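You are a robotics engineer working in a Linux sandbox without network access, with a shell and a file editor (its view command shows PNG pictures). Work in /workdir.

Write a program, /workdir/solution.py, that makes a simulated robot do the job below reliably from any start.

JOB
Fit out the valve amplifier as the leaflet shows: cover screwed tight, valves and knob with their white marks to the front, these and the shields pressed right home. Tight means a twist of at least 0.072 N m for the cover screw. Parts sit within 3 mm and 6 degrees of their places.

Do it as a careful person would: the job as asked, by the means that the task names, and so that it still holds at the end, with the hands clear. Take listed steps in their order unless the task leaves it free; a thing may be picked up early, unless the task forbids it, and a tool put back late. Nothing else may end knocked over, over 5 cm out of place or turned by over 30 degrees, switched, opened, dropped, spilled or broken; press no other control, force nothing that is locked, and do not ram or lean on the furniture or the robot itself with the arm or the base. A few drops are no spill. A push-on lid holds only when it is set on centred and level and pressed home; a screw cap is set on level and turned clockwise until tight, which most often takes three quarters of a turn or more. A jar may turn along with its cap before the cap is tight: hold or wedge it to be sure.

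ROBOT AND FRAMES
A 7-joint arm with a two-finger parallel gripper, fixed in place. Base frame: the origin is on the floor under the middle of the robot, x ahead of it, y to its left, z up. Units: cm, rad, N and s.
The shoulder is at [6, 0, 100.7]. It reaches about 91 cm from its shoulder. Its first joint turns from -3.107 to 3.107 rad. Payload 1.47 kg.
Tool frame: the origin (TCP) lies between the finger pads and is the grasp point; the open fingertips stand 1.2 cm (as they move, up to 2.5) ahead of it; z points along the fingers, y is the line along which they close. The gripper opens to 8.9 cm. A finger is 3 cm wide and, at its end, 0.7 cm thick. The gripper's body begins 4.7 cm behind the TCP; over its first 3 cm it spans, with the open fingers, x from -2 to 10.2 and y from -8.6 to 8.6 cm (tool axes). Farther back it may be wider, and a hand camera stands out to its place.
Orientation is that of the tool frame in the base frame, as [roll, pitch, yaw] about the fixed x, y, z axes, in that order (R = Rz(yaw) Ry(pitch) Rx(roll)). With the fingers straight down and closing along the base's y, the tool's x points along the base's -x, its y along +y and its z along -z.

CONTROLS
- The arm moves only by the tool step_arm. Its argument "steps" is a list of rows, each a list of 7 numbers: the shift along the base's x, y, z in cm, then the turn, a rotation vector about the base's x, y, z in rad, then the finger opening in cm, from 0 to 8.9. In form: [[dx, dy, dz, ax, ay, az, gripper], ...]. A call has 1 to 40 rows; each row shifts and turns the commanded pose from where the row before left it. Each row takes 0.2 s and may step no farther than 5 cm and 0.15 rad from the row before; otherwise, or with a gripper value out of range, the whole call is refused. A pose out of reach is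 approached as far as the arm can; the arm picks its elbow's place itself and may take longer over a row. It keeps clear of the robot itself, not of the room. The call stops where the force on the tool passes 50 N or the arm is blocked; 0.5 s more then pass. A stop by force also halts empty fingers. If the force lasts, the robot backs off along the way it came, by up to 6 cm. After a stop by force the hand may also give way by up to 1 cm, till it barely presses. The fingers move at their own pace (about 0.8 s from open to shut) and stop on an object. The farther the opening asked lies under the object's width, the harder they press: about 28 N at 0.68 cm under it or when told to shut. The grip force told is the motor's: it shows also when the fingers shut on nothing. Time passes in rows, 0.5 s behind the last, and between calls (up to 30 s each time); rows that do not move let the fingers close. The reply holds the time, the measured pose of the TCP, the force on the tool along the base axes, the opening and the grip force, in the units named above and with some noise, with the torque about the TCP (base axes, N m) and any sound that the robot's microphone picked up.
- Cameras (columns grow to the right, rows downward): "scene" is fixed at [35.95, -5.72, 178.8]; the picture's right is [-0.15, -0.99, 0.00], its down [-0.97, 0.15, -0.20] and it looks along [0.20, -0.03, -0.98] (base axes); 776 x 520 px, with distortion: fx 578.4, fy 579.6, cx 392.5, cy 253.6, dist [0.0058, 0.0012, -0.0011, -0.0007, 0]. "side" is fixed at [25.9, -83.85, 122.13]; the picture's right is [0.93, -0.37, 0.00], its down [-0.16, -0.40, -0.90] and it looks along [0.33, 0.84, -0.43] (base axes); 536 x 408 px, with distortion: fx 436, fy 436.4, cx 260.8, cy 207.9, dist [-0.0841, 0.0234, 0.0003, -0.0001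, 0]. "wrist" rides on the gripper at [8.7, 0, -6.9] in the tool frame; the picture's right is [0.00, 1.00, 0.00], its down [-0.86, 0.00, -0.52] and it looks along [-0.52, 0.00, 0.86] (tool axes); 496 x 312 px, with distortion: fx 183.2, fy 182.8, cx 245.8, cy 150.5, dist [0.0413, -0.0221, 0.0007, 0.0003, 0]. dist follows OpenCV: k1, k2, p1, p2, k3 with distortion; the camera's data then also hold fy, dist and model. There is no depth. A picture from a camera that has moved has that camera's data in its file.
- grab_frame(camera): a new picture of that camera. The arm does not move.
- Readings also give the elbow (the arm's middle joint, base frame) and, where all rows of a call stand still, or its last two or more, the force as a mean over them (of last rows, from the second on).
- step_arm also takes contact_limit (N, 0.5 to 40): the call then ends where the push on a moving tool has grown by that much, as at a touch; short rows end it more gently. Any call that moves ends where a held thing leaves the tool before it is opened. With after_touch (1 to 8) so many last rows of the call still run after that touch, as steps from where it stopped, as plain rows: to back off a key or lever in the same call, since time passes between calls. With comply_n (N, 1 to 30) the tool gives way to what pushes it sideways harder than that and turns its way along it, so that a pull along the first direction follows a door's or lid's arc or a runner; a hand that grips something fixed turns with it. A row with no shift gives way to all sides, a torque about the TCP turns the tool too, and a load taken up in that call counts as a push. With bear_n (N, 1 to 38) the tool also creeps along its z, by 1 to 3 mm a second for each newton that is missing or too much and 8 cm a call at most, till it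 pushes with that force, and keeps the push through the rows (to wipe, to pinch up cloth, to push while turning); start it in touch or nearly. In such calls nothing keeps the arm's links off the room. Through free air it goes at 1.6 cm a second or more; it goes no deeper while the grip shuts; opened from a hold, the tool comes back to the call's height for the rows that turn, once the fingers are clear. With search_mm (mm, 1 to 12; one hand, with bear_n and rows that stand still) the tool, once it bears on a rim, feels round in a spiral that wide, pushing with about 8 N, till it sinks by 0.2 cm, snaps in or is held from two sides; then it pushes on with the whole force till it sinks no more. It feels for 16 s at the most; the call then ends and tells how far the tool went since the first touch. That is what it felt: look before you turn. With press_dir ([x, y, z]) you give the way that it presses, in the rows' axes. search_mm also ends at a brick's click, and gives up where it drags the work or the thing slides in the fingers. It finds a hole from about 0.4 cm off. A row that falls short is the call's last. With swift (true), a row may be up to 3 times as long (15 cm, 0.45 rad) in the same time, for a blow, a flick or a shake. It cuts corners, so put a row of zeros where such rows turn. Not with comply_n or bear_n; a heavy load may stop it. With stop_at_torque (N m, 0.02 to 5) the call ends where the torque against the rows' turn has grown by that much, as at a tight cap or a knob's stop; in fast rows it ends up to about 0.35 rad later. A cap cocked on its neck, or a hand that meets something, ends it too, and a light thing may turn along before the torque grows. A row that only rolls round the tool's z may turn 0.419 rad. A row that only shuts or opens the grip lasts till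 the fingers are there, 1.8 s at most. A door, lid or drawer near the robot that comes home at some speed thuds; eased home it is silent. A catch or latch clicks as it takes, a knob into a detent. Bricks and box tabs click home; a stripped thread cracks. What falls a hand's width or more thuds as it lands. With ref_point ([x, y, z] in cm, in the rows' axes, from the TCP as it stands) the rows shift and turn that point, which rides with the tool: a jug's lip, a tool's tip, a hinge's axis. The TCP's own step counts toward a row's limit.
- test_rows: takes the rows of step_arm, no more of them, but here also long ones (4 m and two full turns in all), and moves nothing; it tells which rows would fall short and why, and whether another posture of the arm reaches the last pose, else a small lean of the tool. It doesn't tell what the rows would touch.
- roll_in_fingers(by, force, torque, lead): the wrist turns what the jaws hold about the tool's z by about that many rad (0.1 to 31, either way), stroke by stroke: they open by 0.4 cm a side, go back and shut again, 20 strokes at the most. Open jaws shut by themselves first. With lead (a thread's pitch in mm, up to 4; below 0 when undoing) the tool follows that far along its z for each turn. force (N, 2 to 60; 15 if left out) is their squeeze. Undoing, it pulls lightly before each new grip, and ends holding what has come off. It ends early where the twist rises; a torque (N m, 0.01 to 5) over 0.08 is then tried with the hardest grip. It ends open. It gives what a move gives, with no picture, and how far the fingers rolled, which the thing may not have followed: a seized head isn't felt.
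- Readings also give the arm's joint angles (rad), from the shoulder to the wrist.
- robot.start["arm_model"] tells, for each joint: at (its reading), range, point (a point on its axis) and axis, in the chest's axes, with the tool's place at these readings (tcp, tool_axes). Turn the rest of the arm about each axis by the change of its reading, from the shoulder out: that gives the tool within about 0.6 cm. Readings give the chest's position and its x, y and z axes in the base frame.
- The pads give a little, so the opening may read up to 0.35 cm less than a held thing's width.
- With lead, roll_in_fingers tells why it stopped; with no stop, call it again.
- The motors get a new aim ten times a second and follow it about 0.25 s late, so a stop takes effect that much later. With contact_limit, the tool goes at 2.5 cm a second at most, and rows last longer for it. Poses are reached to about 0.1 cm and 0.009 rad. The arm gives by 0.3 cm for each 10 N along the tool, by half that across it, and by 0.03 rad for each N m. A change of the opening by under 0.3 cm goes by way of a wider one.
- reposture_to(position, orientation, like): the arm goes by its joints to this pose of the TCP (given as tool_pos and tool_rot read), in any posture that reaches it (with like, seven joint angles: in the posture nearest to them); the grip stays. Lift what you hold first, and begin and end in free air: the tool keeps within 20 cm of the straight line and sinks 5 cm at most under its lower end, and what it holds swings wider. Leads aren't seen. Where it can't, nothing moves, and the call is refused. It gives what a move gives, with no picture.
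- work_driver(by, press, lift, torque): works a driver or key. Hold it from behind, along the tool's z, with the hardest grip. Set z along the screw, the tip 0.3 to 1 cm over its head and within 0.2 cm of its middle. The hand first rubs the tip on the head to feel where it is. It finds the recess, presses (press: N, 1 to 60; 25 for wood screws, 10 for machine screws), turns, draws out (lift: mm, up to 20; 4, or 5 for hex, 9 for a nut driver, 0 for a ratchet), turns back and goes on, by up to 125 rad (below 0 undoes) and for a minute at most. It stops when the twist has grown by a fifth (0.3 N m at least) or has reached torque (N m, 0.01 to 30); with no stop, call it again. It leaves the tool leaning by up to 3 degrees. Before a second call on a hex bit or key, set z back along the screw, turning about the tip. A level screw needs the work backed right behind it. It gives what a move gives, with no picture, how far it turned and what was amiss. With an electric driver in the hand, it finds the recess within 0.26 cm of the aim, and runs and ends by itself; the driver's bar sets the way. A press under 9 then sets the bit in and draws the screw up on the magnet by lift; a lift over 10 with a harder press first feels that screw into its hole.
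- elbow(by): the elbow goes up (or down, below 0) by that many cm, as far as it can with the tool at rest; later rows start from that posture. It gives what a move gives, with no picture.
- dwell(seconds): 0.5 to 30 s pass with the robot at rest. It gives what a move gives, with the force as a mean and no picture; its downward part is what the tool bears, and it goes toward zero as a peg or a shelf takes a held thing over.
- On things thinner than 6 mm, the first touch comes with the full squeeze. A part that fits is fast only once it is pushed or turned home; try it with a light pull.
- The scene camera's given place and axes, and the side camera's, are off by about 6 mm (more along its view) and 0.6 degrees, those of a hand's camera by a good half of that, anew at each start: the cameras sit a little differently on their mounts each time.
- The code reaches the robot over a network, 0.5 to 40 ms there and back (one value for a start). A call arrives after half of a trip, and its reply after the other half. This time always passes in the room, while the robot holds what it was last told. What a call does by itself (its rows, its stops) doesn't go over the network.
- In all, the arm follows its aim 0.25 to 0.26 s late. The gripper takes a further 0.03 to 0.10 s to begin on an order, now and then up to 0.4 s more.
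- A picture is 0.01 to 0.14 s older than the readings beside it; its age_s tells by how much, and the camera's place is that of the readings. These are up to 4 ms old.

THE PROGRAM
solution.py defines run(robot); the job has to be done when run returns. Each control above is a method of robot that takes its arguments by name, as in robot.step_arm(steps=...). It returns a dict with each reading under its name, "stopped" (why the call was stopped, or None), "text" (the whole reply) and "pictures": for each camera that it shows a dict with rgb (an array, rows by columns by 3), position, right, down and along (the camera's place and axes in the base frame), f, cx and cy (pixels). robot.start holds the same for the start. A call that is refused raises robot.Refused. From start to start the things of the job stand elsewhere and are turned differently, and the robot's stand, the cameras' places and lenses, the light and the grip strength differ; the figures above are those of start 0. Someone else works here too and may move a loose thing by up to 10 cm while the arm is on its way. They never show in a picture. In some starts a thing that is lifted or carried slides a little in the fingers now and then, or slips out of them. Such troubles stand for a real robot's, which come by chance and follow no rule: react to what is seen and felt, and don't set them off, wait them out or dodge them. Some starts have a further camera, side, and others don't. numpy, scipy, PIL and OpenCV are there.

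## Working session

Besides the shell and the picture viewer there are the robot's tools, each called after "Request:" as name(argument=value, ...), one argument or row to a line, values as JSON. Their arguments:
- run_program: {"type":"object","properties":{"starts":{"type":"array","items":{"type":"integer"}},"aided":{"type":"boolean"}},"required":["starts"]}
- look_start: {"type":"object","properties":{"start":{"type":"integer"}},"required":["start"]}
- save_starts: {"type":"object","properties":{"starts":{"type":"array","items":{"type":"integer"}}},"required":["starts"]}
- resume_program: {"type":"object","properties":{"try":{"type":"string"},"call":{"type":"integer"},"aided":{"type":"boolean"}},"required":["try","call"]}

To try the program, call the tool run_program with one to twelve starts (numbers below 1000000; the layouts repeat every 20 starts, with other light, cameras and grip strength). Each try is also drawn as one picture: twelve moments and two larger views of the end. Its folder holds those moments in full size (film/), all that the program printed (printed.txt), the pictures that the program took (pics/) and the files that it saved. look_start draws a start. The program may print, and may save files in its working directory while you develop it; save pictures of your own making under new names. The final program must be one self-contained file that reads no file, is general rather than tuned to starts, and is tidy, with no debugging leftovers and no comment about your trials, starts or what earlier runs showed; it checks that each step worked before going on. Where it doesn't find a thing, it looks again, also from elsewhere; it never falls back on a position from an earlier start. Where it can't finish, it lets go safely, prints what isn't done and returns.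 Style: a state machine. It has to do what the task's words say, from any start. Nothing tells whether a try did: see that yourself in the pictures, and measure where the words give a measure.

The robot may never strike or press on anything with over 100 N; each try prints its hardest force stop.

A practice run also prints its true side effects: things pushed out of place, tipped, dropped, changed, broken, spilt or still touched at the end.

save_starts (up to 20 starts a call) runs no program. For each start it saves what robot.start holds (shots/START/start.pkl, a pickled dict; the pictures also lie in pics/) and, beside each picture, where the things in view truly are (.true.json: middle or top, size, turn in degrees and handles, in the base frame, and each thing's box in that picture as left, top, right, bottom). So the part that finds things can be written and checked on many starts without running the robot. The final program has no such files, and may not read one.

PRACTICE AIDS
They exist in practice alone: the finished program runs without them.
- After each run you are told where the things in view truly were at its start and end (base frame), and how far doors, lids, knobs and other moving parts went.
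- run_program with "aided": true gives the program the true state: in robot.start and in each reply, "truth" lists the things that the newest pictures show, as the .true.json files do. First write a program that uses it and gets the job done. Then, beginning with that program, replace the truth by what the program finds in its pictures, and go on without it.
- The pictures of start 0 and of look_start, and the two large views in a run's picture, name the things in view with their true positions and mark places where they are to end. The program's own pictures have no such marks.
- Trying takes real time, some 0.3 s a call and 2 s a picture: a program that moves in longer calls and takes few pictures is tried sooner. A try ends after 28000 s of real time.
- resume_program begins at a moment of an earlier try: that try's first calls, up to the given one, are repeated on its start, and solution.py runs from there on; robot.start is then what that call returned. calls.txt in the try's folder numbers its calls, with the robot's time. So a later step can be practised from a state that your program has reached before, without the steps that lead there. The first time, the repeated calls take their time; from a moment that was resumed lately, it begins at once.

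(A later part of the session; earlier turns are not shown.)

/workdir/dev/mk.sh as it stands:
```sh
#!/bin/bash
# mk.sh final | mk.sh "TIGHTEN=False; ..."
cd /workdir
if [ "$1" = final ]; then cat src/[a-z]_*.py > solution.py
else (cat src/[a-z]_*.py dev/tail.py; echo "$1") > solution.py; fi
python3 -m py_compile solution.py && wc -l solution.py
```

```bash
cd /workdir; cat src/e_arm.py; cat dev/t21.py; cat dev/off.py 2>/dev/null | head -80
```

```text
# ------------------------------------------------------------------------------------------------ arm and eyes

CHASSIS_FIT = 0.62      # with most of its landmarks hidden, the chassis fits nearly this well in wrong places
BODY_EDGE = 0.69        # slope of the hand camera's line of sight past the gripper's body


class Arm:
    """The robot's controls in terms of hand poses."""

    def __init__(self, robot):
        self.robot, self.opening = robot, min(robot.start['finger_gap'], 8.9)
        self.snapped = False        # whether the part in work has been heard to snap home
        self.note(robot.start)

    def note(self, reply):
        self.reply, self.gap, self.joints = reply, reply['finger_gap'], np.array(reply['joint angles'])
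        self.position = np.array(reply['tool_pos'], float)
        self.axes = Rotation.from_euler('xyz', reply['tool_rot']).as_matrix()
        heard = reply.get('text', '').partition('heard')[2].partition('\n')[0]
        if 'snap' in heard or 'pop' in heard:
            self.snapped = heard.rfind('snap') > heard.rfind('pop')

    @property
    def pose(self):
        return np.r_[self.position, math.atan2(self.axes[0, 1], -self.axes[1, 1]), math.atan2(self.axes[2, 0], -self.axes[2, 2])]

    @property
    def load(self):
        """The force that pushes the hand up."""
        return self.reply.get('mean force', self.reply['force'])[2]

    def at(self, point):
        """Where a point of the tool frame is."""
        return self.position + self.axes @ point

    def step(self, rows, **options):
        """Run rows of shifts and turns; tells whether they all ran."""
        for first in range(0, len(rows), 40):
            steps = [[*map(float, row), float(self.opening)] for row in rows[first:first + 40]]
            self.note(self.robot.step_arm(steps=steps, **options))
            if self.reply['stopped'] or 'out of reach' in self.reply['text']:
                return False
        return True

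    def nudge(self, shift, turn=(0.0, 0.0, 0.0)):
        """Shift the hand a little, and rest while the force is read."""
        self.step([np.r_[shift, turn], np.zeros(6), np.zeros(6)])

    def give_way(self, shift, point=None):
        """Nudge the hand, and let it yield to a push from the side; and to a torque about a point of the tool frame."""
        force, turn = np.array(self.reply.get('mean force', self.reply['force'])), np.zeros(3)
        if point is not None:
            lever = self.axes @ point
            turn = np.clip(0.05 * (self.reply['moment'] - np.cross(lever / 100, force)), -0.012, 0.012)
            shift = shift - np.cross(turn, lever)
        self.nudge(shift + np.clip(0.02 * force, -0.08, 0.08) * [1, 1, 0], turn)

    def rows_through(self, poses):
        turns = Rotation.from_matrix([self.axes, *tool_axes(poses[:, 3], poses[:, 4])])
        return np.c_[np.diff(np.vstack([self.position, poses[:, :3]]), axis=0), (turns[1:] * turns[:-1].inv()).as_rotvec()]

    def follow(self, poses):
        """Go through the poses of a planned path and come to rest; tells whether it got there."""
        return self.step(np.r_[self.rows_through(poses), np.zeros((1, 6))])

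    def line(self, pose, pace=0.5, touch=None):
        """Go straight to a pose, by pace for each row; tells whether it got there without a touch."""
        whole = self.rows_through(pose[None])[0]
        count = math.ceil(max(np.linalg.norm(whole[:3]) / pace, np.linalg.norm(whole[3:]) / 0.06, 1))
        return self.step([whole / count] * count, **({'contact_limit': touch} if touch else {}))

    def align(self, pose, point, tolerance=0.05):
        """Nudge the hand until a point of the tool frame lies where it would at this pose.

        The joints move in small jumps, so the tolerance is eased from try to try."""
        axes = tool_axes(*pose[3:])
        for attempt in range(12):
            miss = pose[:3] + axes @ point - self.at(point)
            turn = Rotation.from_matrix(axes @ self.axes.T).as_rotvec()
            turn *= np.linalg.norm(turn) > 0.007 + 0.001 * attempt
            if np.linalg.norm(miss * [1, 1, 0.4]) < tolerance + 0.004 * attempt and not turn.any():
                return
            row = (0.6 if attempt else 0.9) * np.r_[miss - np.cross(turn, self.axes @ point), turn]
            self.step([row / max(np.linalg.norm(row[:3]), np.linalg.norm(row[3:]) / 0.06, 1.0)])

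    def fingers(self, opening):
        self.opening = float(np.clip(opening, 0.0, 8.9))
        self.step(np.zeros((1, 6)))

    def bear(self, force, rows=8, slide=(0.0, 0.0)):
        """Press straight down with a force, sliding sideways in all but the last four rows."""
        steps = np.zeros((rows, 6))
        steps[:-4, :2] = np.divide(slide, rows - 4)
        self.step(steps, bear_n=force, press_dir=DOWN.tolist())

    def feel_round(self):
        """Bear on a rim and spiral until what is held sinks in."""
        self.step(np.zeros((4, 6)), bear_n=5.0, search_mm=5.0, press_dir=DOWN.tolist())

    def run_screwdriver(self):
        """Press on the screwdriver, which then runs, for some seconds; tells whether the twist has reached its mark.

        The hand creeps round with the bit, as the stop by torque needs a turn to measure against."""
        self.step([[0, 0, 0, 0, 0, -0.004]] * 25, bear_n=8.0, press_dir=DOWN.tolist(), stop_at_torque=SCREW_TWIST)
        return 'torque grew' in (self.reply['stopped'] or '') or abs(self.reply['moment'][2]) > 1.5 * SCREW_TWIST

    def reposture(self, joints):
        """Take the posture nearest to these joint angles, by small stages so that the tool stays where it is."""
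        pose = {'position': self.position.tolist(), 'orientation': Rotation.from_matrix(self.axes).as_euler('xyz').tolist()}
        for left in range(math.ceil(np.abs(joints - self.joints).max() / 0.4), 0, -1):
            self.note(self.robot.reposture_to(like=(self.joints + (joints - self.joints) / left).tolist(), **pose))
            if self.reply['stopped']:
                raise Trouble(f"the arm was stopped as it raised its elbow: {self.reply['stopped']}")


class Eyes:
    """Takes pictures and finds the things of the job in them."""

    def __init__(self, robot, arm, world):
        self.robot, self.arm, self.world = robot, arm, world
        self.mount = np.zeros(6)
        self.first = None           # the fixed camera's picture from before the work, with its true place and axes

    def hand(self):
        spheres = hand_spheres(self.arm.gap)
        picture = Picture(self.robot.grab_frame(camera='wrist')['pictures']['wrist'], self.arm.at(CAMERA_IN_TOOL), self.mount)
        self.mask(picture, spheres[spheres[:, 2] > -6.0])
        picture.free[round(picture.centre[1] + BODY_EDGE * picture.focal[1]):] = 0
        return picture

    def mask(self, picture, spheres):
        """Leave out of a picture what these spheres of the tool frame hide."""
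        picture.mask_out(self.arm.position + spheres[:, :3] @ self.arm.axes.T, spheres[:, 3] + 0.25)

    def fixed(self):
        """A picture of the fixed camera, less what the arm hides."""
        data = self.robot.grab_frame(camera='scene')['pictures']['scene']
        picture = Picture(data, data['position'])
        if self.first is not None:
            picture.place, picture.axes = self.first.place, self.first.axes
        links = [np.array(self.arm.reply['elbow']), self.arm.at([0.0, 0.0, -30.0]), self.arm.position]
        centres = np.concatenate([np.linspace(a, b, 10) for a, b in zip(links, links[1:])])
        picture.mask_out(centres, np.full(len(centres), 6.0))
        self.mask(picture, hand_spheres(self.arm.gap))
        return picture

    def correct(self, picture):
        """Shift the fixed camera so that it shows the chassis where the hand's camera has measured it."""
        self.first, true = picture, self.world.chassis
        seen = find_chassis(picture, true.foot, 5.0)
        if seen is not None:
            freedoms = np.r_[level_freedoms(0.3, 0.02), [np.r_[3.0 * unit(true.foot - picture.place), 0, 0, 0]]]
            foot, axes, _ = fit_outline(picture, 'chassis', seen.foot, rot_z(seen.yaw), freedoms)
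            turn = rot_z(true.yaw) @ axes.T
            picture.place, picture.axes = true.foot + turn @ (picture.place - foot), turn @ picture.axes

    def novelties(self, picture, part, near, count):
        """Spots where the fixed camera shows edges that it did not show at first, on the scale of a part and near a point."""
        world, size = self.world, KINDS[part].width / 2
        for place in world.fitted:
            picture.mask_thing(world.at_home(place), 0.6)
        new = np.maximum(picture.edges() - 1.3 * cv2.dilate(self.first.edges(), np.ones((3, 3))) - 0.02, 0.0)
        new = np.minimum(new, 0.15) * cv2.erode(picture.free & self.first.free, np.ones((5, 5)))
        scale, (x, y) = picture.focal[0] / (picture.place[2] - world.bench), picture.project(near)
        rows, columns = np.indices(new.shape)
        heat = cv2.GaussianBlur(new, (0, 0), size * scale) / (1 + (np.hypot(columns - x, rows - y) / scale / 15.0) ** 2)
        spots = []
        for _ in range(count):
            pixel = cv2.minMaxLoc(heat)[3]
            cv2.circle(heat, pixel, round((1.5 + 1.5 * size) * scale), 0.0, -1)
            ray = np.linspace(picture.on_level(pixel, world.bench + 14.0), picture.on_level(pixel, world.bench), 71)
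            under = world.ground(ray)
            spots.append(under[np.argmax(ray[:, 2] < under[:, 2] + 1.5 * size)])
        return spots

    def fit_chassis(self, picture, guess):
        """The chassis by those of its landmarks that its parts do not hide."""
        prisms = np.array([thing.prism() for thing in [guess, *(self.world.at_home(place, guess) for place in self.world.fitted)]])
        return fit_thing(picture, guess, 0.8, 0.07, lambda points: is_hidden(points, picture.place, prisms))

    def refind_chassis(self, picture):
        """The chassis near where it was, or None."""
        former = self.world.chassis
        guesses = [former] + [guess for guess in search(picture, 'chassis', former.foot, 14.0, 4)
                              if abs(wrap(guess.yaw - former.yaw)) < 1.0]
        best = max((self.fit_chassis(picture, guess) for guess in guesses), key=lambda thing: thing.score)
        return best if best.score > CHASSIS_FIT else None

    def take_stock(self, picture, centre, half, kinds=('stand', 'other stand', 'rack', 'cover', 'shield', 'block', 'knob')):
        """Find the loose things round centre and bring the world up to date; returns what was found.

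        A thing that is not where one was known must show better than one that is."""
        world, centre, fresh = self.world, np.r_[centre[:2], self.world.bench], []
        for kind in filter(world.wanted, kinds):
            found, known = [], world.of_kind(kind)
            upright = kind in TOOL_COLOURS and (kind, 0) not in world.emptied
            for guess in search_stand(picture, kind, centre, half) if upright else search(picture, kind, centre, half, 5):
                if guess.score > 0.25 and world.is_free(guess, fresh):
                    former = min(known, key=lambda other: math.dist(other.foot, guess.foot), default=None)
                    moved = math.inf if former is None else math.dist(former.foot, guess.foot)
                    thing = self.verify(picture, guess, former)
                    if thing.score > (0.5 if moved < 3.0 else 0.56 if world.lacks(kind) else 0.62 if moved < 13.0 else 1.0):
                        found.append(thing)
            found = distinct(found)[:world.wanted(kind)]
            world.merge(kind, found, picture)
            fresh += found
        return fresh

    def verify(self, picture, guess, former):
        """Fit a match by its edges, and check it by what only the real thing has."""
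        thing = fit_thing(picture, guess, 0.8, 0.1 * (KINDS[guess.kind].half[0] > 0))
        if thing.kind == 'rack':
            valves = [fit_thing(picture, valve, 0.3).score for valve in self.world.contents(thing)]
            thing.score = 0.5 * thing.score + 0.5 * np.mean([score for score in valves if score] or [thing.score])
        elif thing.kind == 'shield':
            thing.score = 0.5 * (thing.score + guess.score)
        elif thing.kind == 'knob':
            mark, clarity = find_mark(picture, 'knob', thing.foot, np.eye(3))
            thing.yaw, thing.score = mark, thing.score * (clarity > 0.25)
        elif thing.kind in HOLES and former is not None and abs(wrap(thing.yaw - former.yaw)) > math.pi / 2:
            thing.yaw = wrap(thing.yaw + math.pi)
        return thing

    def part(self, picture, thing, shift):
        """Measure a part where it stands, and tell whether its mark shows; None if it is not there."""
        found = fit_thing(picture, thing, shift, {'cover': 0.1, 'tool': 0.3}.get(thing.kind, 0.0))
        if found.score < (0.36 if thing.kind == 'shield' else 0.5):     # a shield mirrors the bench
            return None, False
        mark = self.mark(picture, thing.kind, found.foot, np.eye(3))
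        if mark is not None:
            found.yaw = mark
        return found, mark is not None or thing.kind not in MARKED

    @staticmethod
    def mark(picture, kind, foot, axes):
        """Direction of a part's white mark in these axes; None if it has none or it does not show."""
        if kind not in MARKED:
            return None
        mark, clarity = find_mark(picture, kind, foot, axes)
        if clarity < (0.055 if kind == 'driver' else 0.25):
            return None
        return mark + (find_line(picture, foot, axes @ rot_z(mark), 0.3)[0] if kind == 'knob' else 0.0)

    def held(self, picture, hold):
        """How the part sits in the fingers as the picture has it; None if it does not show."""
        arm, kind, turn = self.arm, hold.kind, 0.0
        foot, axes, across = arm.at(hold.foot), arm.axes @ hold.axes(), arm.axes[:, 1]
        along = np.cross(across, axes[:, 2])
        if kind == 'screw' or kind in FALLEN:
            return None
        if kind == 'tool':
            foot, axes, score = fit_screwdriver(picture, foot, axes @ rot_z(-hold.spin))
            score -= 0.3
        elif kind == 'knob':
            # Only its line shows against the dark fingers; a shift of that is taken as a slide along the knob's axis.
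            turn, apparent, score = find_line(picture, foot, axes, 0.9)
            sight = foot + axes[:, 2] * KINDS['knob'].height - picture.place
            foot = foot - axes[:, 2] * ((apparent - foot) @ along) * (sight @ axes[:, 2]) / (sight @ along)
            score -= 0.4
        else:
            freedoms = np.array([np.r_[0.6 * along, 0, 0, 0], np.r_[0.8 * axes[:, 2], 0, 0, 0],
                                 0.1 * np.r_[np.cross(across, foot - arm.position), across]])
            # The cover's slots also match when they are a few off; the tall parts may have slid far down.
            starts = np.outer(np.arange(-3, 4), along) if kind == 'cover' else np.outer((0.0, -1.3, -2.6), axes[:, 2])
            fits = [fit_outline(picture, kind, foot + start, axes, freedoms) for start in starts]
            foot, axes, score = max(fits, key=lambda fit: fit[2] - 0.01 * math.dist(fit[0], foot))
            if kind in VALVES:
                centred = fit_outline(picture, kind, foot, axes, np.c_[[0.2 * across, 0.15 * along], np.zeros((2, 3))])[0]
                turn = self.mark(picture, kind, centred, axes) or 0.0
        upright = arm.axes.T @ axes[:, 2]
        seen = Hold(kind, arm.axes.T @ (foot - arm.position), math.atan2(upright[0], -upright[2]), hold.spin + turn)
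        return seen if score > 0.4 else None
# t21.py RUN.. : inspections of the logs, hunted again
exec(open('dev/off.py').read())
import time
def centre(t): return t.foot+UP*KINDS[t.kind].height/2
def draw(P,t,im,c,h,size,col):
    own=np.array(Outline(t.kind,(P.place-t.foot)@rot_z(t.yaw)).strokes)[:,1]
    for p in P.project(t.foot+own@rot_z(t.yaw).T): cv2.circle(im,tuple(np.round((p-P.project(c)+h)*size/2/h).astype(int)),1,col,-1)
def inspections(runs,kinds):
    for run in runs:
        groups={}
        for e in log(run)['log']:
            if e['state']=='inspect': groups.setdefault(e['spot'][0],[]).append(e)
        for n,es in groups.items():
            kind=next(p.kind for p in PLACES if p.name==es[0]['step'][1])
            if kind not in kinds or len(es)<2: continue
            R=[restore(e) for e in es]; _,spot,reach=es[0]['spot']
            T=[x for e in es for x in e['truth'] if NAMES.get(x['name'])==kind]
            x=min(T,key=lambda x:math.dist(x['centre'],spot),default=None)
            yield run,n,kind,R[0][0],[r[3] for r in R],spot,reach,x
if __name__=='__main__':
    rows=[]; runs=[os.path.basename(r) for a in sys.argv[2:] for r in sorted(glob.glob(f'runs/{a}*'))]
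    for run,n,kind,w,Ps,spot,reach,x in inspections(runs,sys.argv[1].split(',')):
        H=Hunt(Ps,w); f=H.find(kind,spot,reach,[t for t in w.seats(kind) if math.dist(t.foot[:2],spot[:2])<reach+2])
        alts={}
        for k in WAYS[kind]:
            feet=w.ground(f.foot+square(1.0,9)); g=H.best(k,feet,np.arange(0,math.pi,H.yaw_step(k,0.3)))
            alts[k]=[round(H.polish(replace(g,yaw=g.yaw+fl),0.3).score,1) for fl in (0,math.pi)]
        print(run,n,f.kind,round(f.score,1),x and ((centre(f)-x['centre']).round(1),x['tilt']),list(alts.values()))
        h={'cover':55,'shield':45,'knob':22,'screw':14}[kind]; ims=[]
        for P in Ps:
            im=crop(P,centre(f),h,190); im=np.clip(im*(100/max(np.median(im),40)),0,255).astype(np.uint8); draw(P,f,im,centre(f),h,190,(255,0,0)); ims.append(im)
        cv2.putText(ims[0],f'{run[-3:]}.{n} {f.kind}',(2,12),0,0.4,(255,255,0)); rows.append(np.hstack(ims+[0*ims[0]]*(4-len(ims))))
    rows=rows[:12]+[0*rows[0]]*(len(rows[:12])%2)
    save('insp',np.vstack([np.hstack(rows[i:i+2]) for i in range(0,len(rows),2)]))
# offline helpers: all sources in this namespace, logs as pictures
import pickle, sys, glob, os
os.environ['OMP_NUM_THREADS']='1'
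_src=''.join(open(p).read() for p in sorted(glob.glob('/workdir/src/[a-z]_*.py'))); open('/tmp/sol_cat.py','w').write(_src)
exec(compile(_src,'/tmp/sol_cat.py','exec'))
np.set_printoptions(precision=2, suppress=True, linewidth=200)
NAMES = {'amplifier chassis': 'chassis', 'transformer cover': 'cover', 'cover screw': 'screw', 'volume knob': 'knob', 'rectifier valve': 'rectifier', 'driver valve': 'driver', 'power valve': 'power', 'valve shield': 'shield', 'valve rack': 'rack', 'cover screw block': 'block', 'blue screwdriver block': 'stand', 'electric cross screwdriver': 'tool'}
def log(run): return pickle.load(open(f'/workdir/runs/{run}/log.pkl','rb'))
class FakeArm(Arm):
    def __init__(s,e): s.note(e['reply']); s.opening=s.gap
class FakeRobot:
    def __init__(s,e): s.e=e
    def grab_frame(s,camera): return {'pictures':{camera:s.e['pic']}}
def restore(e,first=None):
    w=World(); w.chassis=e['chassis'] and Thing(**e['chassis']); w.loose=[Thing(**t) for t in e['loose'] if t['kind'] in KINDS]; w.visited=e.get('visited',[]); w.emptied=set(e['emptied']); w.fitted=[p for p in PLACES if p.name in e['fitted']]
    arm=FakeArm(e); eyes=Eyes(FakeRobot(e),arm,w); eyes.mount=e['mount']; 
    if e['cam']=='scene' and isinstance(e['corr'],tuple): eyes.first=Picture(first or e['pic'],e['pic']['position']); eyes.first.place,eyes.first.axes=e['corr']
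    return w,arm,eyes,(eyes.hand() if e['cam']=='wrist' else eyes.fixed())
def trues(e,kind):
    out=[]
    for x in e['truth']:
        if NAMES.get(x['name'])==kind:
            h={'chassis':11.0,'tool':30.6}.get(kind,KINDS[kind].height)
            out.append(Thing(kind,np.array([*x['centre'][:2],x['centre'][2]-h/2]),wrap(math.radians(x['yaw']+{'chassis':90,'knob':-90}.get(kind,0))),x['tilt']))
    return out
def true_near(e,kind,at): return min(trues(e,kind),key=lambda t:math.dist(t.foot,at),default=None)
def crop(P,point,h,size=240,img=None):
    im=cv2.getRectSubPix(P.rgb if img is None else img,(2*h,2*h),tuple(map(float,P.project(point))))
    return cv2.resize(im,(size,size),interpolation=cv2.INTER_CUBIC)
def save(name,img): cv2.imwrite(f'/workdir/v/{name}.png',np.ascontiguousarray(img[...,::-1]))
def world_of(e):
    w=World(); w.chassis=Thing(**e['chassis']); w.loose=[Thing(**t) for t in e['loose']]; w.visited=list(e['visited']); w.emptied=set(e['emptied']); w.fitted=[p for p in PLACES if p.name in e['fitted']]
    return w
```

```bash
cd /workdir; dev/mk.sh final; cp solution.py dev/final_057.py; cp -r src src_057
```

```text
2370 solution.py
```

Request:
run_program(
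  starts=[1010,1011,1012,1013,1014,1015,1016,1017,1018,1019],
)

```text
start 1010: the program ran to its end; ended at 701 s after 464 calls; force stops 0; side effects: none; picture: runs/057_start1010/film.png
truly, at the start (base frame, cm): amplifier chassis middle [63.8, -8.0, 78.5], turned -90.0 degrees; transformer cover middle [64.4, -31.6, 75.6], turned 88.0 degrees; volume knob middle [71.4, -32.1, 73.9], turned -8.0 degrees; rectifier valve middle [73.9, 13.9, 79.5], turned -166.0 degrees; driver valve middle [65.3, 25.0, 78.6], turned 134.0 degrees; driver valve middle [66.4, 16.8, 78.6], turned -151.0 degrees; power valve middle [72.7, 22.1, 80.4], turned 119.0 degrees; power valve middle [80.2, 19.2, 80.4], turned 174.0 degrees; valve shield middle [54.9, -30.7, 77.1], turned 170.0 degrees; valve shield middle [55.6, -38.3, 77.1], turned -141.0 degrees; woofer screw middle [62.3, 33.1, 75.6], turned 180.0 degrees
truly, at the end (base frame, cm): amplifier chassis middle [63.8, -8.0, 78.5], turned -90.0 degrees; transformer cover middle [70.4, -8.1, 81.4], turned 90.0 degrees; cover screw middle [70.4, -11.9, 83.4], turned 146.0 degrees; cover screw middle [70.4, -4.1, 83.4], turned 155.0 degrees; volume knob middle [57.2, -8.0, 79.9], turned -89.0 degrees; rectifier valve middle [63.6, -8.0, 82.8], turned 180.0 degrees; driver valve middle [57.8, -14.8, 81.9], turned 180.0 degrees; driver valve middle [57.8, -1.2, 81.9], turned 180.0 degrees; power valve middle [63.3, -19.8, 83.7], turned 180.0 degrees; power valve middle [63.4, 3.8, 83.7], turned 180.0 degrees; valve shield middle [57.8, -14.8, 82.9], turned -175.0 degrees; valve shield middle [57.8, -1.2, 82.9], turned -102.0 degrees
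truly, parts that move: way bar (green end pushed in: it drives in; red: o slides from -5 (shut) to 5 (open) mm: 5 at the start, 5 to 5 on the way, 5 at the end; electric cross screwdriver shaft turns from 0 (shut) to 360 (open) degrees: -0 at the start, -4489 to -0 on the way, -0 at the end
The amplifier is fitted out.

start 1011: the program ran to its end; ended at 695 s after 462 calls; force stops 0; side effects: none; picture: runs/057_start1011/film.png
truly, at the start (base frame, cm): amplifier chassis middle [60.4, 1.2, 78.5], turned 90.0 degrees; transformer cover middle [58.5, -21.6, 75.6], turned -95.0 degrees; cover screw middle [68.2, -26.0, 75.6], turned 172.0 degrees; cover screw middle [67.8, -29.6, 75.6], turned 172.0 degrees; volume knob middle [67.0, -18.3, 73.9], turned 5.0 degrees; rectifier valve middle [75.2, 22.9, 79.5], turned -137.0 degrees; driver valve middle [62.3, 28.3, 78.6], turned 163.0 degrees; driver valve middle [67.3, 21.7, 78.6], turned -122.0 degrees; power valve middle [70.2, 29.5, 80.4], turned 148.0 degrees; power valve middle [78.1, 30.6, 80.4], turned -157.0 degrees; valve shield middle [49.0, -19.3, 77.1], turned 163.0 degrees; valve shield middle [48.8, -28.3, 77.1], turned 168.0 degrees; electric cross screwdriver middle [81.9, -18.0, 88.9], turned -82.0 degrees; way bar (green end pushed in: it drives in; red: o middle [81.4, -18.1, 83.8], slid to 0.5 (shut -0.5, open 0.5)
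truly, at the end (base frame, cm): amplifier chassis middle [60.4, 1.2, 78.5], turned 90.0 degrees; transformer cover middle [53.9, 1.3, 81.4], turned 90.0 degrees; cover screw middle [53.8, -2.7, 83.4], turned 120.0 degrees; cover screw middle [53.8, 5.1, 83.4], turned -169.0 degrees; volume knob middle [67.0, 1.1, 79.9], turned 89.0 degrees; rectifier valve middle [60.6, 1.2, 82.8], turned 0.0 degrees; driver valve middle [66.4, 7.9, 81.9], turned 0.0 degrees; driver valve middle [66.4, -5.6, 81.9], turned 0.0 degrees; power valve middle [60.9, 12.9, 83.8], turned 0.0 degrees; power valve middle [60.7, -10.6, 83.8], turned 0.0 degrees; valve shield middle [66.4, -5.6, 82.9], turned -136.0 degrees; valve shield middle [66.4, 8.0, 82.9], turned -163.0 degrees
truly, parts that move: way bar (green end pushed in: it drives in; red: o slides from -5 (shut) to 5 (open) mm: 5 at the start, 5 to 5 on the way, 5 at the end; electric cross screwdriver shaft turns from 0 (shut) to 360 (open) degrees: -0 at the start, -6142.5 to -0 on the way, -6142.5 at the end
The amplifier is fitted out.

start 1012: the program ran to its end; ended at 705 s after 459 calls; force stops 0; side effects: none; picture: runs/057_start1012/film.png
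truly, at the start (base frame, cm): amplifier chassis middle [58.8, -8.0, 78.5], turned -90.0 degrees; transformer cover middle [59.8, -31.0, 75.6], turned -84.0 degrees; volume knob middle [69.8, -28.4, 73.9], turned -50.0 degrees; rectifier valve middle [61.0, 13.0, 79.5], turned -150.0 degrees; driver valve middle [49.6, 21.1, 78.6], turned 150.0 degrees; driver valve middle [53.0, 13.6, 78.6], turned -135.0 degrees; power valve middle [57.6, 20.4, 80.4], turned 135.0 degrees; power valve middle [65.5, 19.8, 80.4], turned -170.0 degrees; valve shield middle [50.4, -27.3, 77.1], turned 166.0 degrees; valve shield middle [51.4, -34.5, 77.1], turned 162.0 degrees; valve rack middle [57.3, 16.9, 74.3], turned -95.0 degrees
truly, at the end (base frame, cm): amplifier chassis middle [58.8, -8.0, 78.5], turned -90.0 degrees; transformer cover middle [65.4, -8.0, 81.4], turned -90.0 degrees; volume knob middle [52.2, -8.0, 79.9], turned -90.0 degrees; rectifier valve middle [58.6, -8.0, 82.8], turned 180.0 degrees; driver valve middle [52.8, -14.8, 81.9], turned 180.0 degrees; driver valve middle [52.8, -1.2, 81.8], turned 180.0 degrees; power valve middle [58.4, -19.8, 83.8], turned 180.0 degrees; power valve middle [58.3, 3.8, 83.7], turned 180.0 degrees; valve shield middle [52.8, -1.2, 82.9], turned -124.0 degrees; valve shield middle [52.8, -14.8, 82.9], turned -174.0 degrees; cross screwdriver middle [50.0, 36.0, 74.5], turned -90.0 degrees; valve rack middle [57.3, 16.9, 74.3], turned -95.0 degrees; woofer screw middle [57.3, 33.1, 75.6], turned 180.0 degrees; woofer screw middle [57.3, 36.7, 75.6], turned 180.0 degrees
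truly, parts that move: way bar (green end pushed in: it drives in; red: o slides from -5 (shut) to 5 (open) mm: 5 at the start, 5 to 5 on the way, 5 at the end; electric cross screwdriver shaft turns from 0 (shut) to 360 (open) degrees: -0 at the start, -5564.1 to -0 on the way, -0 at the end
The amplifier is fitted out.

start 1013: the program ran to its end; ended at 693 s after 456 calls; force stops 0; side effects: none; picture: runs/057_start1013/film.png
truly, at the start (base frame, cm): amplifier chassis middle [32.4, -29.6, 78.5], turned -135.0 degrees; transformer cover middle [14.2, -51.5, 75.6], turned -132.0 degrees; cover screw middle [19.4, -57.1, 75.6], turned 143.0 degrees; cover screw middle [17.2, -60.0, 75.6], turned 143.0 degrees; volume knob middle [25.9, -50.6, 73.9], turned -27.0 degrees; rectifier valve middle [49.7, -18.7, 79.5], turned 170.0 degrees; driver valve middle [46.2, -5.2, 78.6], turned 110.0 degrees; driver valve middle [44.0, -13.1, 78.6], turned -175.0 degrees; power valve middle [51.9, -10.8, 80.4], turned 95.0 degrees; power valve middle [57.6, -16.4, 80.4], turned 150.0 degrees; valve shield middle [12.8, -36.6, 77.1], turned 139.0 degrees; valve shield middle [6.8, -44.3, 77.1], turned 123.0 degrees; valve rack middle [49.4, -13.3, 74.3], turned -135.0 degrees; electric cross screwdriver middle [71.6, -3.0, 88.9], turned -135.0 degrees; woofer screw middle [60.4, 0.6, 75.6], turned 135.0 degrees; way bar (green end pushed in: it drives in; red: o middle [71.2, -2.6, 83.8], slid to 0.5 (shut -0.5, open 0.5)
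truly, at the end (base frame, cm): amplifier chassis middle [32.4, -29.6, 78.5], turned -135.0 degrees; transformer cover middle [37.0, -34.3, 81.4], turned -135.0 degrees; cover screw middle [39.8, -31.5, 83.4], turned 153.0 degrees; cover screw middle [34.3, -37.0, 83.4], turned 138.0 degrees; volume knob middle [27.7, -24.9, 79.9], turned -134.0 degrees; rectifier valve middle [32.2, -29.4, 82.8], turned 135.0 degrees; driver valve middle [23.3, -30.1, 81.9], turned 135.0 degrees; driver valve middle [32.9, -20.5, 81.9], turned 135.0 degrees; power valve middle [23.7, -37.6, 83.8], turned 135.0 degrees; power valve middle [40.3, -20.9, 83.8], turned 135.0 degrees; valve shield middle [33.0, -20.5, 82.9], turned -132.0 degrees; valve shield middle [23.3, -30.1, 82.9], turned 153.0 degrees; valve rack middle [49.4, -13.3, 74.3], turned -135.0 degrees; woofer screw middle [60.4, 0.6, 75.6], turned 135.0 degrees; cross screwdriver middle [57.3, 7.8, 74.5], turned -135.0 degrees; electric cross screwdriver middle [71.6, -3.0, 88.9], turned -135.0 degrees
truly, parts that move: way bar (green end pushed in: it drives in; red: o slides from -5 (shut) to 5 (open) mm: 5 at the start, 5 to 5 on the way, 5 at the end; electric cross screwdriver shaft turns from 0 (shut) to 360 (open) degrees: -0 at the start, -4490.4 to -0 on the way, -0 at the end
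The amplifier is fitted out.

start 1014: the program ran to its end; ended at 726 s after 486 calls; force stops 0; side effects: none; picture: runs/057_start1014/film.png
truly, at the start (base frame, cm): amplifier chassis middle [53.8, -8.0, 78.5], turned -90.0 degrees; transformer cover middle [55.4, -37.5, 75.6], turned -77.0 degrees; cover screw middle [63.7, -37.9, 75.6], turned -177.0 degrees; cover screw middle [63.9, -41.5, 75.6], turned -177.0 degrees; volume knob middle [55.0, -27.9, 73.9], turned 160.0 degrees; rectifier valve middle [67.0, 13.3, 79.5], turned -151.0 degrees; driver valve middle [55.8, 21.8, 78.6], turned 149.0 degrees; driver valve middle [59.0, 14.2, 78.6], turned -136.0 degrees; power valve middle [63.8, 20.9, 80.4], turned 134.0 degrees; power valve middle [71.7, 20.1, 80.4], turned -171.0 degrees; valve shield middle [47.3, -27.4, 77.1], turned 180.0 degrees; valve shield middle [47.6, -40.1, 77.1], turned 172.0 degrees; electric cross screwdriver middle [62.7, 38.5, 88.9], turned -90.0 degrees; valve rack middle [63.4, 17.4, 74.3], turned -96.0 degrees; way bar (green end pushed in: it drives in; red: o middle [62.2, 38.5, 83.8], slid to 0.5 (shut -0.5, open 0.5); cross screwdriver middle [45.0, 36.0, 74.5], turned -90.0 degrees
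truly, at the end (base frame, cm): amplifier chassis middle [53.8, -8.0, 78.5], turned -90.0 degrees; transformer cover middle [60.4, -8.1, 81.4], turned -90.0 degrees; cover screw middle [60.4, -11.9, 83.4], turned -149.0 degrees; cover screw middle [60.4, -4.1, 83.4], turned 141.0 degrees; volume knob middle [47.2, -8.0, 79.9], turned -90.0 degrees; rectifier valve middle [53.6, -8.0, 82.9], turned 180.0 degrees; driver valve middle [47.7, -14.8, 81.9], turned 180.0 degrees; driver valve middle [47.8, -1.2, 81.8], turned 180.0 degrees; power valve middle [53.4, -19.8, 83.7], turned 180.0 degrees; power valve middle [53.4, 3.8, 83.8], turned 180.0 degrees; valve shield middle [47.8, -1.2, 82.9], turned -121.0 degrees; valve shield middle [47.8, -14.8, 82.9], turned -163.0 degrees; cross screwdriver middle [45.0, 36.0, 74.5], turned -90.0 degrees; woofer screw middle [52.3, 33.1, 75.6], turned 180.0 degrees; woofer screw middle [52.3, 36.7, 75.6], turned 180.0 degrees; electric cross screwdriver middle [62.7, 38.5, 88.9], turned -90.0 degrees
truly, parts that move: way bar (green end pushed in: it drives in; red: o slides from -5 (shut) to 5 (open) mm: 5 at the start, 5 to 5 on the way, 5 at the end; electric cross screwdriver shaft turns from 0 (shut) to 360 (open) degrees: -0 at the start, -4734 to -0 on the way, -0 at the end
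feel_in: the right screw does not drop into its post
feel_in: the right screw does not drop into its post
The amplifier is fitted out.

start 1015: the program ran to its end; ended at 727 s after 477 calls; force stops 0; side effects: none; picture: runs/057_start1015/film.png
truly, at the start (base frame, cm): amplifier chassis middle [48.8, -3.0, 78.5], turned -90.0 degrees; transformer cover middle [48.0, -28.6, 75.6], turned -84.0 degrees; cover screw middle [56.7, -34.3, 75.6], turned 161.0 degrees; cover screw middle [55.6, -37.8, 75.6], turned 161.0 degrees; volume knob middle [69.5, -12.2, 73.9], turned -41.0 degrees; rectifier valve middle [55.6, 19.6, 79.5], turned -145.0 degrees; driver valve middle [43.5, 26.8, 78.6], turned 155.0 degrees; driver valve middle [47.6, 19.6, 78.6], turned -130.0 degrees; power valve middle [51.5, 26.8, 80.4], turned 140.0 degrees; power valve middle [59.5, 26.9, 80.4], turned -165.0 degrees; valve shield middle [39.0, -21.7, 77.1], turned 178.0 degrees; valve shield middle [39.3, -31.0, 77.1], turned 157.0 degrees; electric cross screwdriver middle [68.3, -32.4, 88.9], turned -105.0 degrees; way bar (green end pushed in: it drives in; red: o middle [67.8, -32.3, 83.8], slid to 0.5 (shut -0.5, open 0.5); cover screw block middle [56.2, -36.1, 74.2], turned -109.0 degrees; cross screwdriver middle [70.1, 2.5, 74.5], turned -75.0 degrees
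truly, at the end (base frame, cm): amplifier chassis middle [48.8, -3.0, 78.5], turned -90.0 degrees; transformer cover middle [55.4, -3.1, 81.4], turned -90.0 degrees; cover screw middle [55.4, -6.9, 83.4], turned 150.0 degrees; cover screw middle [55.4, 0.9, 83.4], turned 145.0 degrees; volume knob middle [42.2, -3.0, 79.9], turned -92.0 degrees; rectifier valve middle [48.6, -3.0, 82.8], turned -180.0 degrees; driver valve middle [42.8, -9.8, 81.8], turned -180.0 degrees; driver valve middle [42.8, 3.8, 81.8], turned -180.0 degrees; power valve middle [48.4, -14.8, 83.8], turned -180.0 degrees; power valve middle [48.3, 8.8, 83.7], turned -180.0 degrees; valve shield middle [42.8, 3.8, 82.9], turned -102.0 degrees; valve shield middle [42.8, -9.8, 82.9], turned -179.0 degrees; valve rack middle [51.6, 23.2, 74.3], turned -90.0 degrees
truly, parts that move: way bar (green end pushed in: it drives in; red: o slides from -5 (shut) to 5 (open) mm: 5 at the start, 5 to 5 on the way, 5 at the end; electric cross screwdriver shaft turns from 0 (shut) to 360 (open) degrees: -0 at the start, -4705 to -0 on the way, -0 at the end
The amplifier is fitted out.

start 1016: the program ran to its end; ended at 694 s after 440 calls; force stops 0; side effects: none; picture: runs/057_start1016/film.png
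truly, at the start (base frame, cm): amplifier chassis middle [58.8, 2.0, 78.5], turned -90.0 degrees; transformer cover middle [61.3, -26.9, 75.6], turned -96.0 degrees; cover screw middle [68.6, -28.2, 75.6], turned -168.0 degrees; cover screw middle [69.3, -31.7, 75.6], turned -168.0 degrees; volume knob middle [71.6, -17.3, 73.9], turned 164.0 degrees; rectifier valve middle [65.0, 24.3, 79.5], turned -142.0 degrees; driver valve middle [52.6, 30.8, 78.6], turned 158.0 degrees; driver valve middle [57.0, 23.8, 78.6], turned -127.0 degrees; power valve middle [60.6, 31.2, 80.4], turned 143.0 degrees; power valve middle [68.6, 31.7, 80.4], turned -162.0 degrees; valve shield middle [49.9, -20.4, 77.1], turned -157.0 degrees; valve shield middle [53.9, -28.3, 77.1], turned -167.0 degrees; electric cross screwdriver middle [80.0, -18.8, 88.9], turned -102.0 degrees; cover screw block middle [68.9, -30.0, 74.2], turned -78.0 degrees; way bar (green end pushed in: it drives in; red: o middle [79.5, -18.7, 83.8], slid to 0.5 (shut -0.5, open 0.5)
truly, at the end (base frame, cm): amplifier chassis middle [58.8, 2.0, 78.5], turned -90.0 degrees; transformer cover middle [65.4, 2.0, 81.4], turned 90.0 degrees; cover screw middle [65.4, -1.9, 83.4], turned 171.0 degrees; cover screw middle [65.4, 5.9, 83.4], turned 139.0 degrees; volume knob middle [52.2, 2.0, 79.9], turned -89.0 degrees; rectifier valve middle [58.6, 2.0, 82.8], turned 180.0 degrees; driver valve middle [52.8, -4.8, 81.8], turned 180.0 degrees; driver valve middle [52.8, 8.8, 81.8], turned 180.0 degrees; power valve middle [58.4, -9.8, 83.7], turned 180.0 degrees; power valve middle [58.4, 13.8, 83.8], turned 180.0 degrees; valve shield middle [52.8, 8.8, 82.9], turned -121.0 degrees; valve shield middle [52.8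, -4.8, 82.9], turned -137.0 degrees
truly, parts that move: way bar (green end pushed in: it drives in; red: o slides from -5 (shut) to 5 (open) mm: 5 at the start, 5 to 5 on the way, 5 at the end; electric cross screwdriver shaft turns from 0 (shut) to 360 (open) degrees: -0 at the start, -4565.1 to -0 on the way, -0 at the end
The amplifier is fitted out.

start 1017: the program ran to its end; ended at 709 s after 467 calls; force stops 0; side effects: none; picture: runs/057_start1017/film.png
truly, at the start (base frame, cm): amplifier chassis middle [63.8, -3.0, 78.5], turned -90.0 degrees; transformer cover middle [65.1, -25.6, 75.6], turned -110.0 degrees; volume knob middle [73.0, -24.2, 73.9], turned -21.0 degrees; rectifier valve middle [69.2, 17.8, 79.5], turned -145.0 degrees; driver valve middle [57.2, 25.1, 78.6], turned 155.0 degrees; driver valve middle [61.2, 17.9, 78.6], turned -130.0 degrees; power valve middle [65.2, 25.0, 80.4], turned 140.0 degrees; power valve middle [73.2, 25.0, 80.4], turned -165.0 degrees; valve shield middle [56.1, -22.3, 77.1], turned 159.0 degrees; valve shield middle [61.0, -37.6, 77.1], turned 155.0 degrees; cross screwdriver middle [55.0, 41.0, 74.5], turned -90.0 degrees; woofer screw middle [62.3, 38.1, 75.6], turned 180.0 degrees; electric cross screwdriver middle [72.7, 43.5, 88.9], turned -90.0 degrees; woofer screw middle [62.3, 41.7, 75.6], turned -180.0 degrees; woofer screw middle [62.3, 45.3, 75.6], turned 180.0 degrees; way bar (green end pushed in: it drives in; red: o middle [72.2, 43.5, 83.8], slid to 0.5 (shut -0.5, open 0.5)
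truly, at the end (base frame, cm): amplifier chassis middle [63.8, -3.0, 78.5], turned -90.0 degrees; transformer cover middle [70.4, -3.0, 81.4], turned -90.0 degrees; cover screw middle [70.4, -6.9, 83.4], turned 117.0 degrees; volume knob middle [57.2, -3.0, 79.9], turned -90.0 degrees; rectifier valve middle [63.6, -3.0, 82.9], turned -180.0 degrees; driver valve middle [57.7, -9.8, 81.9], turned -180.0 degrees; driver valve middle [57.8, 3.8, 81.8], turned 180.0 degrees; power valve middle [63.3, -14.8, 83.8], turned -180.0 degrees; power valve middle [63.4, 8.8, 83.7], turned -180.0 degrees; valve shield middle [57.8, 3.8, 82.9], turned -132.0 degrees; valve shield middle [57.8, -9.8, 82.9], turned 171.0 degrees
truly, parts that move: way bar (green end pushed in: it drives in; red: o slides from -5 (shut) to 5 (open) mm: 5 at the start, 5 to 5 on the way, 5 at the end; electric cross screwdriver shaft turns from 0 (shut) to 360 (open) degrees: -0 at the start, -4506.4 to -0 on the way, -0 at the end
The amplifier is fitted out.

start 1018: the program ran to its end; ended at 703 s after 447 calls; force stops 0; side effects: none; picture: runs/057_start1018/film.png
truly, at the start (base frame, cm): amplifier chassis middle [58.8, 2.0, 78.5], turned -90.0 degrees; transformer cover middle [59.3, -22.6, 75.6], turned -84.0 degrees; cover screw middle [69.0, -29.0, 75.6], turned 163.0 degrees; cover screw middle [68.0, -32.5, 75.6], turned 163.0 degrees; volume knob middle [73.2, -14.8, 73.9], turned 55.0 degrees; rectifier valve middle [63.6, 23.0, 79.5], turned -139.0 degrees; driver valve middle [50.9, 28.9, 78.6], turned 161.0 degrees; driver valve middle [55.6, 22.2, 78.6], turned -124.0 degrees; power valve middle [58.9, 29.7, 80.4], turned 146.0 degrees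; power valve middle [66.9, 30.5, 80.4], turned -159.0 degrees; valve shield middle [49.8, -20.0, 77.1], turned 168.0 degrees; valve shield middle [59.6, -32.5, 77.1], turned -164.0 degrees; electric cross screwdriver middle [76.7, -24.1, 88.9], turned -91.0 degrees; way bar (green end pushed in: it drives in; red: o middle [76.2, -24.1, 83.8], slid to 0.5 (shut -0.5, open 0.5); cover screw block middle [68.5, -30.8, 74.2], turned -107.0 degrees; electric cross screwdriver shaft middle [76.7, -24.1, 78.5], turned to -0.0 degrees (shut 0.0, open 360.0)
truly, at the end (base frame, cm): amplifier chassis middle [58.8, 2.0, 78.5], turned -90.0 degrees; transformer cover middle [65.4, 1.9, 81.4], turned 89.0 degrees; cover screw middle [65.4, -1.9, 83.4], turned 90.0 degrees; cover screw middle [65.4, 5.9, 83.4], turned 106.0 degrees; volume knob middle [52.2, 2.0, 79.9], turned -90.0 degrees; rectifier valve middle [58.6, 2.0, 82.9], turned 180.0 degrees; driver valve middle [52.8, -4.8, 81.9], turned 180.0 degrees; driver valve middle [52.8, 8.8, 81.9], turned 180.0 degrees; power valve middle [58.3, -9.8, 83.7], turned 180.0 degrees; power valve middle [58.3, 13.8, 83.7], turned 180.0 degrees; valve shield middle [52.8, 8.8, 82.9], turned -150.0 degrees; valve shield middle [52.8, -4.8, 82.9], turned -134.0 degrees
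truly, parts that move: way bar (green end pushed in: it drives in; red: o slides from -5 (shut) to 5 (open) mm: 5 at the start, 5 to 5 on the way, 5 at the end; electric cross screwdriver shaft turns from 0 (shut) to 360 (open) degrees: -0 at the start, -4510.1 to -0 on the way, -0 at the end
The amplifier is fitted out.

start 1019: the program ran to its end; ended at 747 s after 485 calls; force stops 0; side effects: none; picture: runs/057_start1019/film.png
truly, at the start (base frame, cm): amplifier chassis middle [48.8, 2.0, 78.5], turned -90.0 degrees; transformer cover middle [50.3, -21.5, 75.6], turned -99.0 degrees; cover screw middle [57.7, -27.5, 75.6], turned -180.0 degrees; cover screw middle [57.7, -31.1, 75.6], turned -180.0 degrees; volume knob middle [57.6, -19.9, 73.9], turned -49.0 degrees; rectifier valve middle [55.1, 23.9, 79.5], turned -142.0 degrees; driver valve middle [42.8, 30.5, 78.6], turned 158.0 degrees; driver valve middle [47.2, 23.5, 78.6], turned -127.0 degrees; power valve middle [50.8, 30.9, 80.4], turned 143.0 degrees; power valve middle [58.8, 31.2, 80.4], turned -162.0 degrees; valve shield middle [40.9, -20.1, 77.1], turned 160.0 degrees; valve shield middle [42.7, -31.2, 77.1], turned 63.0 degrees; cross screwdriver middle [68.6, 1.2, 74.5], turned -103.0 degrees; valve rack middle [51.0, 27.3, 74.3], turned -87.0 degrees; electric cross screwdriver middle [68.6, -21.5, 88.9], turned -53.0 degrees; way bar (green end pushed in: it drives in; red: o middle [68.2, -21.8, 83.8], slid to 0.5 (shut -0.5, open 0.5)
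truly, at the end (base frame, cm): amplifier chassis middle [48.8, 2.0, 78.5], turned -90.0 degrees; transformer cover middle [55.4, 2.0, 81.4], turned 89.0 degrees; cover screw middle [55.4, 5.9, 83.4], turned -157.0 degrees; volume knob middle [42.2, 2.0, 79.9], turned -90.0 degrees; rectifier valve middle [48.6, 2.0, 82.8], turned 180.0 degrees; driver valve middle [42.8, -4.8, 81.9], turned 180.0 degrees; driver valve middle [42.8, 8.8, 81.8], turned 180.0 degrees; power valve middle [48.3, -9.8, 83.8], turned 180.0 degrees; power valve middle [48.4, 13.8, 83.8], turned 180.0 degrees; valve shield middle [42.8, 8.8, 82.9], turned -153.0 degrees; valve shield middle [42.8, -4.8, 82.9], turned 103.0 degrees; valve rack middle [51.0, 27.3, 74.3], turned -87.0 degrees; electric cross screwdriver middle [68.7, -21.4, 88.9], turned -53.0 degrees; cross screwdriver middle [68.6, 1.2, 74.5], turned -103.0 degrees; way bar (green end pushed in: it drives in; red: o middle [68.3, -21.8, 83.9], slid to 0.5 (shut -0.5, open 0.5)
truly, parts that move: way bar (green end pushed in: it drives in; red: o slides from -5 (shut) to 5 (open) mm: 5 at the start, 5 to 5 on the way, 5 at the end; electric cross screwdriver shaft turns from 0 (shut) to 360 (open) degrees: -0 at the start, -4502 to -0 on the way, -0 at the end
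feel_in: the left screw does not drop into its post
The amplifier is fitted out.
```

```bash
cd /workdir; ls runs/057_start1012 runs/057_start1012/film; ls runs/057_start1012/pics | wc -l; grep -n -i "torque" runs/057_start1012/calls.txt | head -20; sed -n 1,5p runs/057_start1012/calls.txt | cut -c1-300
```

```text
runs/057_start1012:
calls.txt
film
film.png
pics
printed.txt
solution.py

runs/057_start1012/film:
00_0s.png
01_35s.png
02_64s.png
03_98s.png
04_123s.png
05_156s.png
06_205s.png
07_263s.png
08_335s.png
09_476s.png
10_588s.png
11_705s.png
128
1 2.5 s step_arm
2 3.6 s reposture_to
3 4.6 s reposture_to
4 4.6 s grab_frame
5 15.1 s step_arm
```

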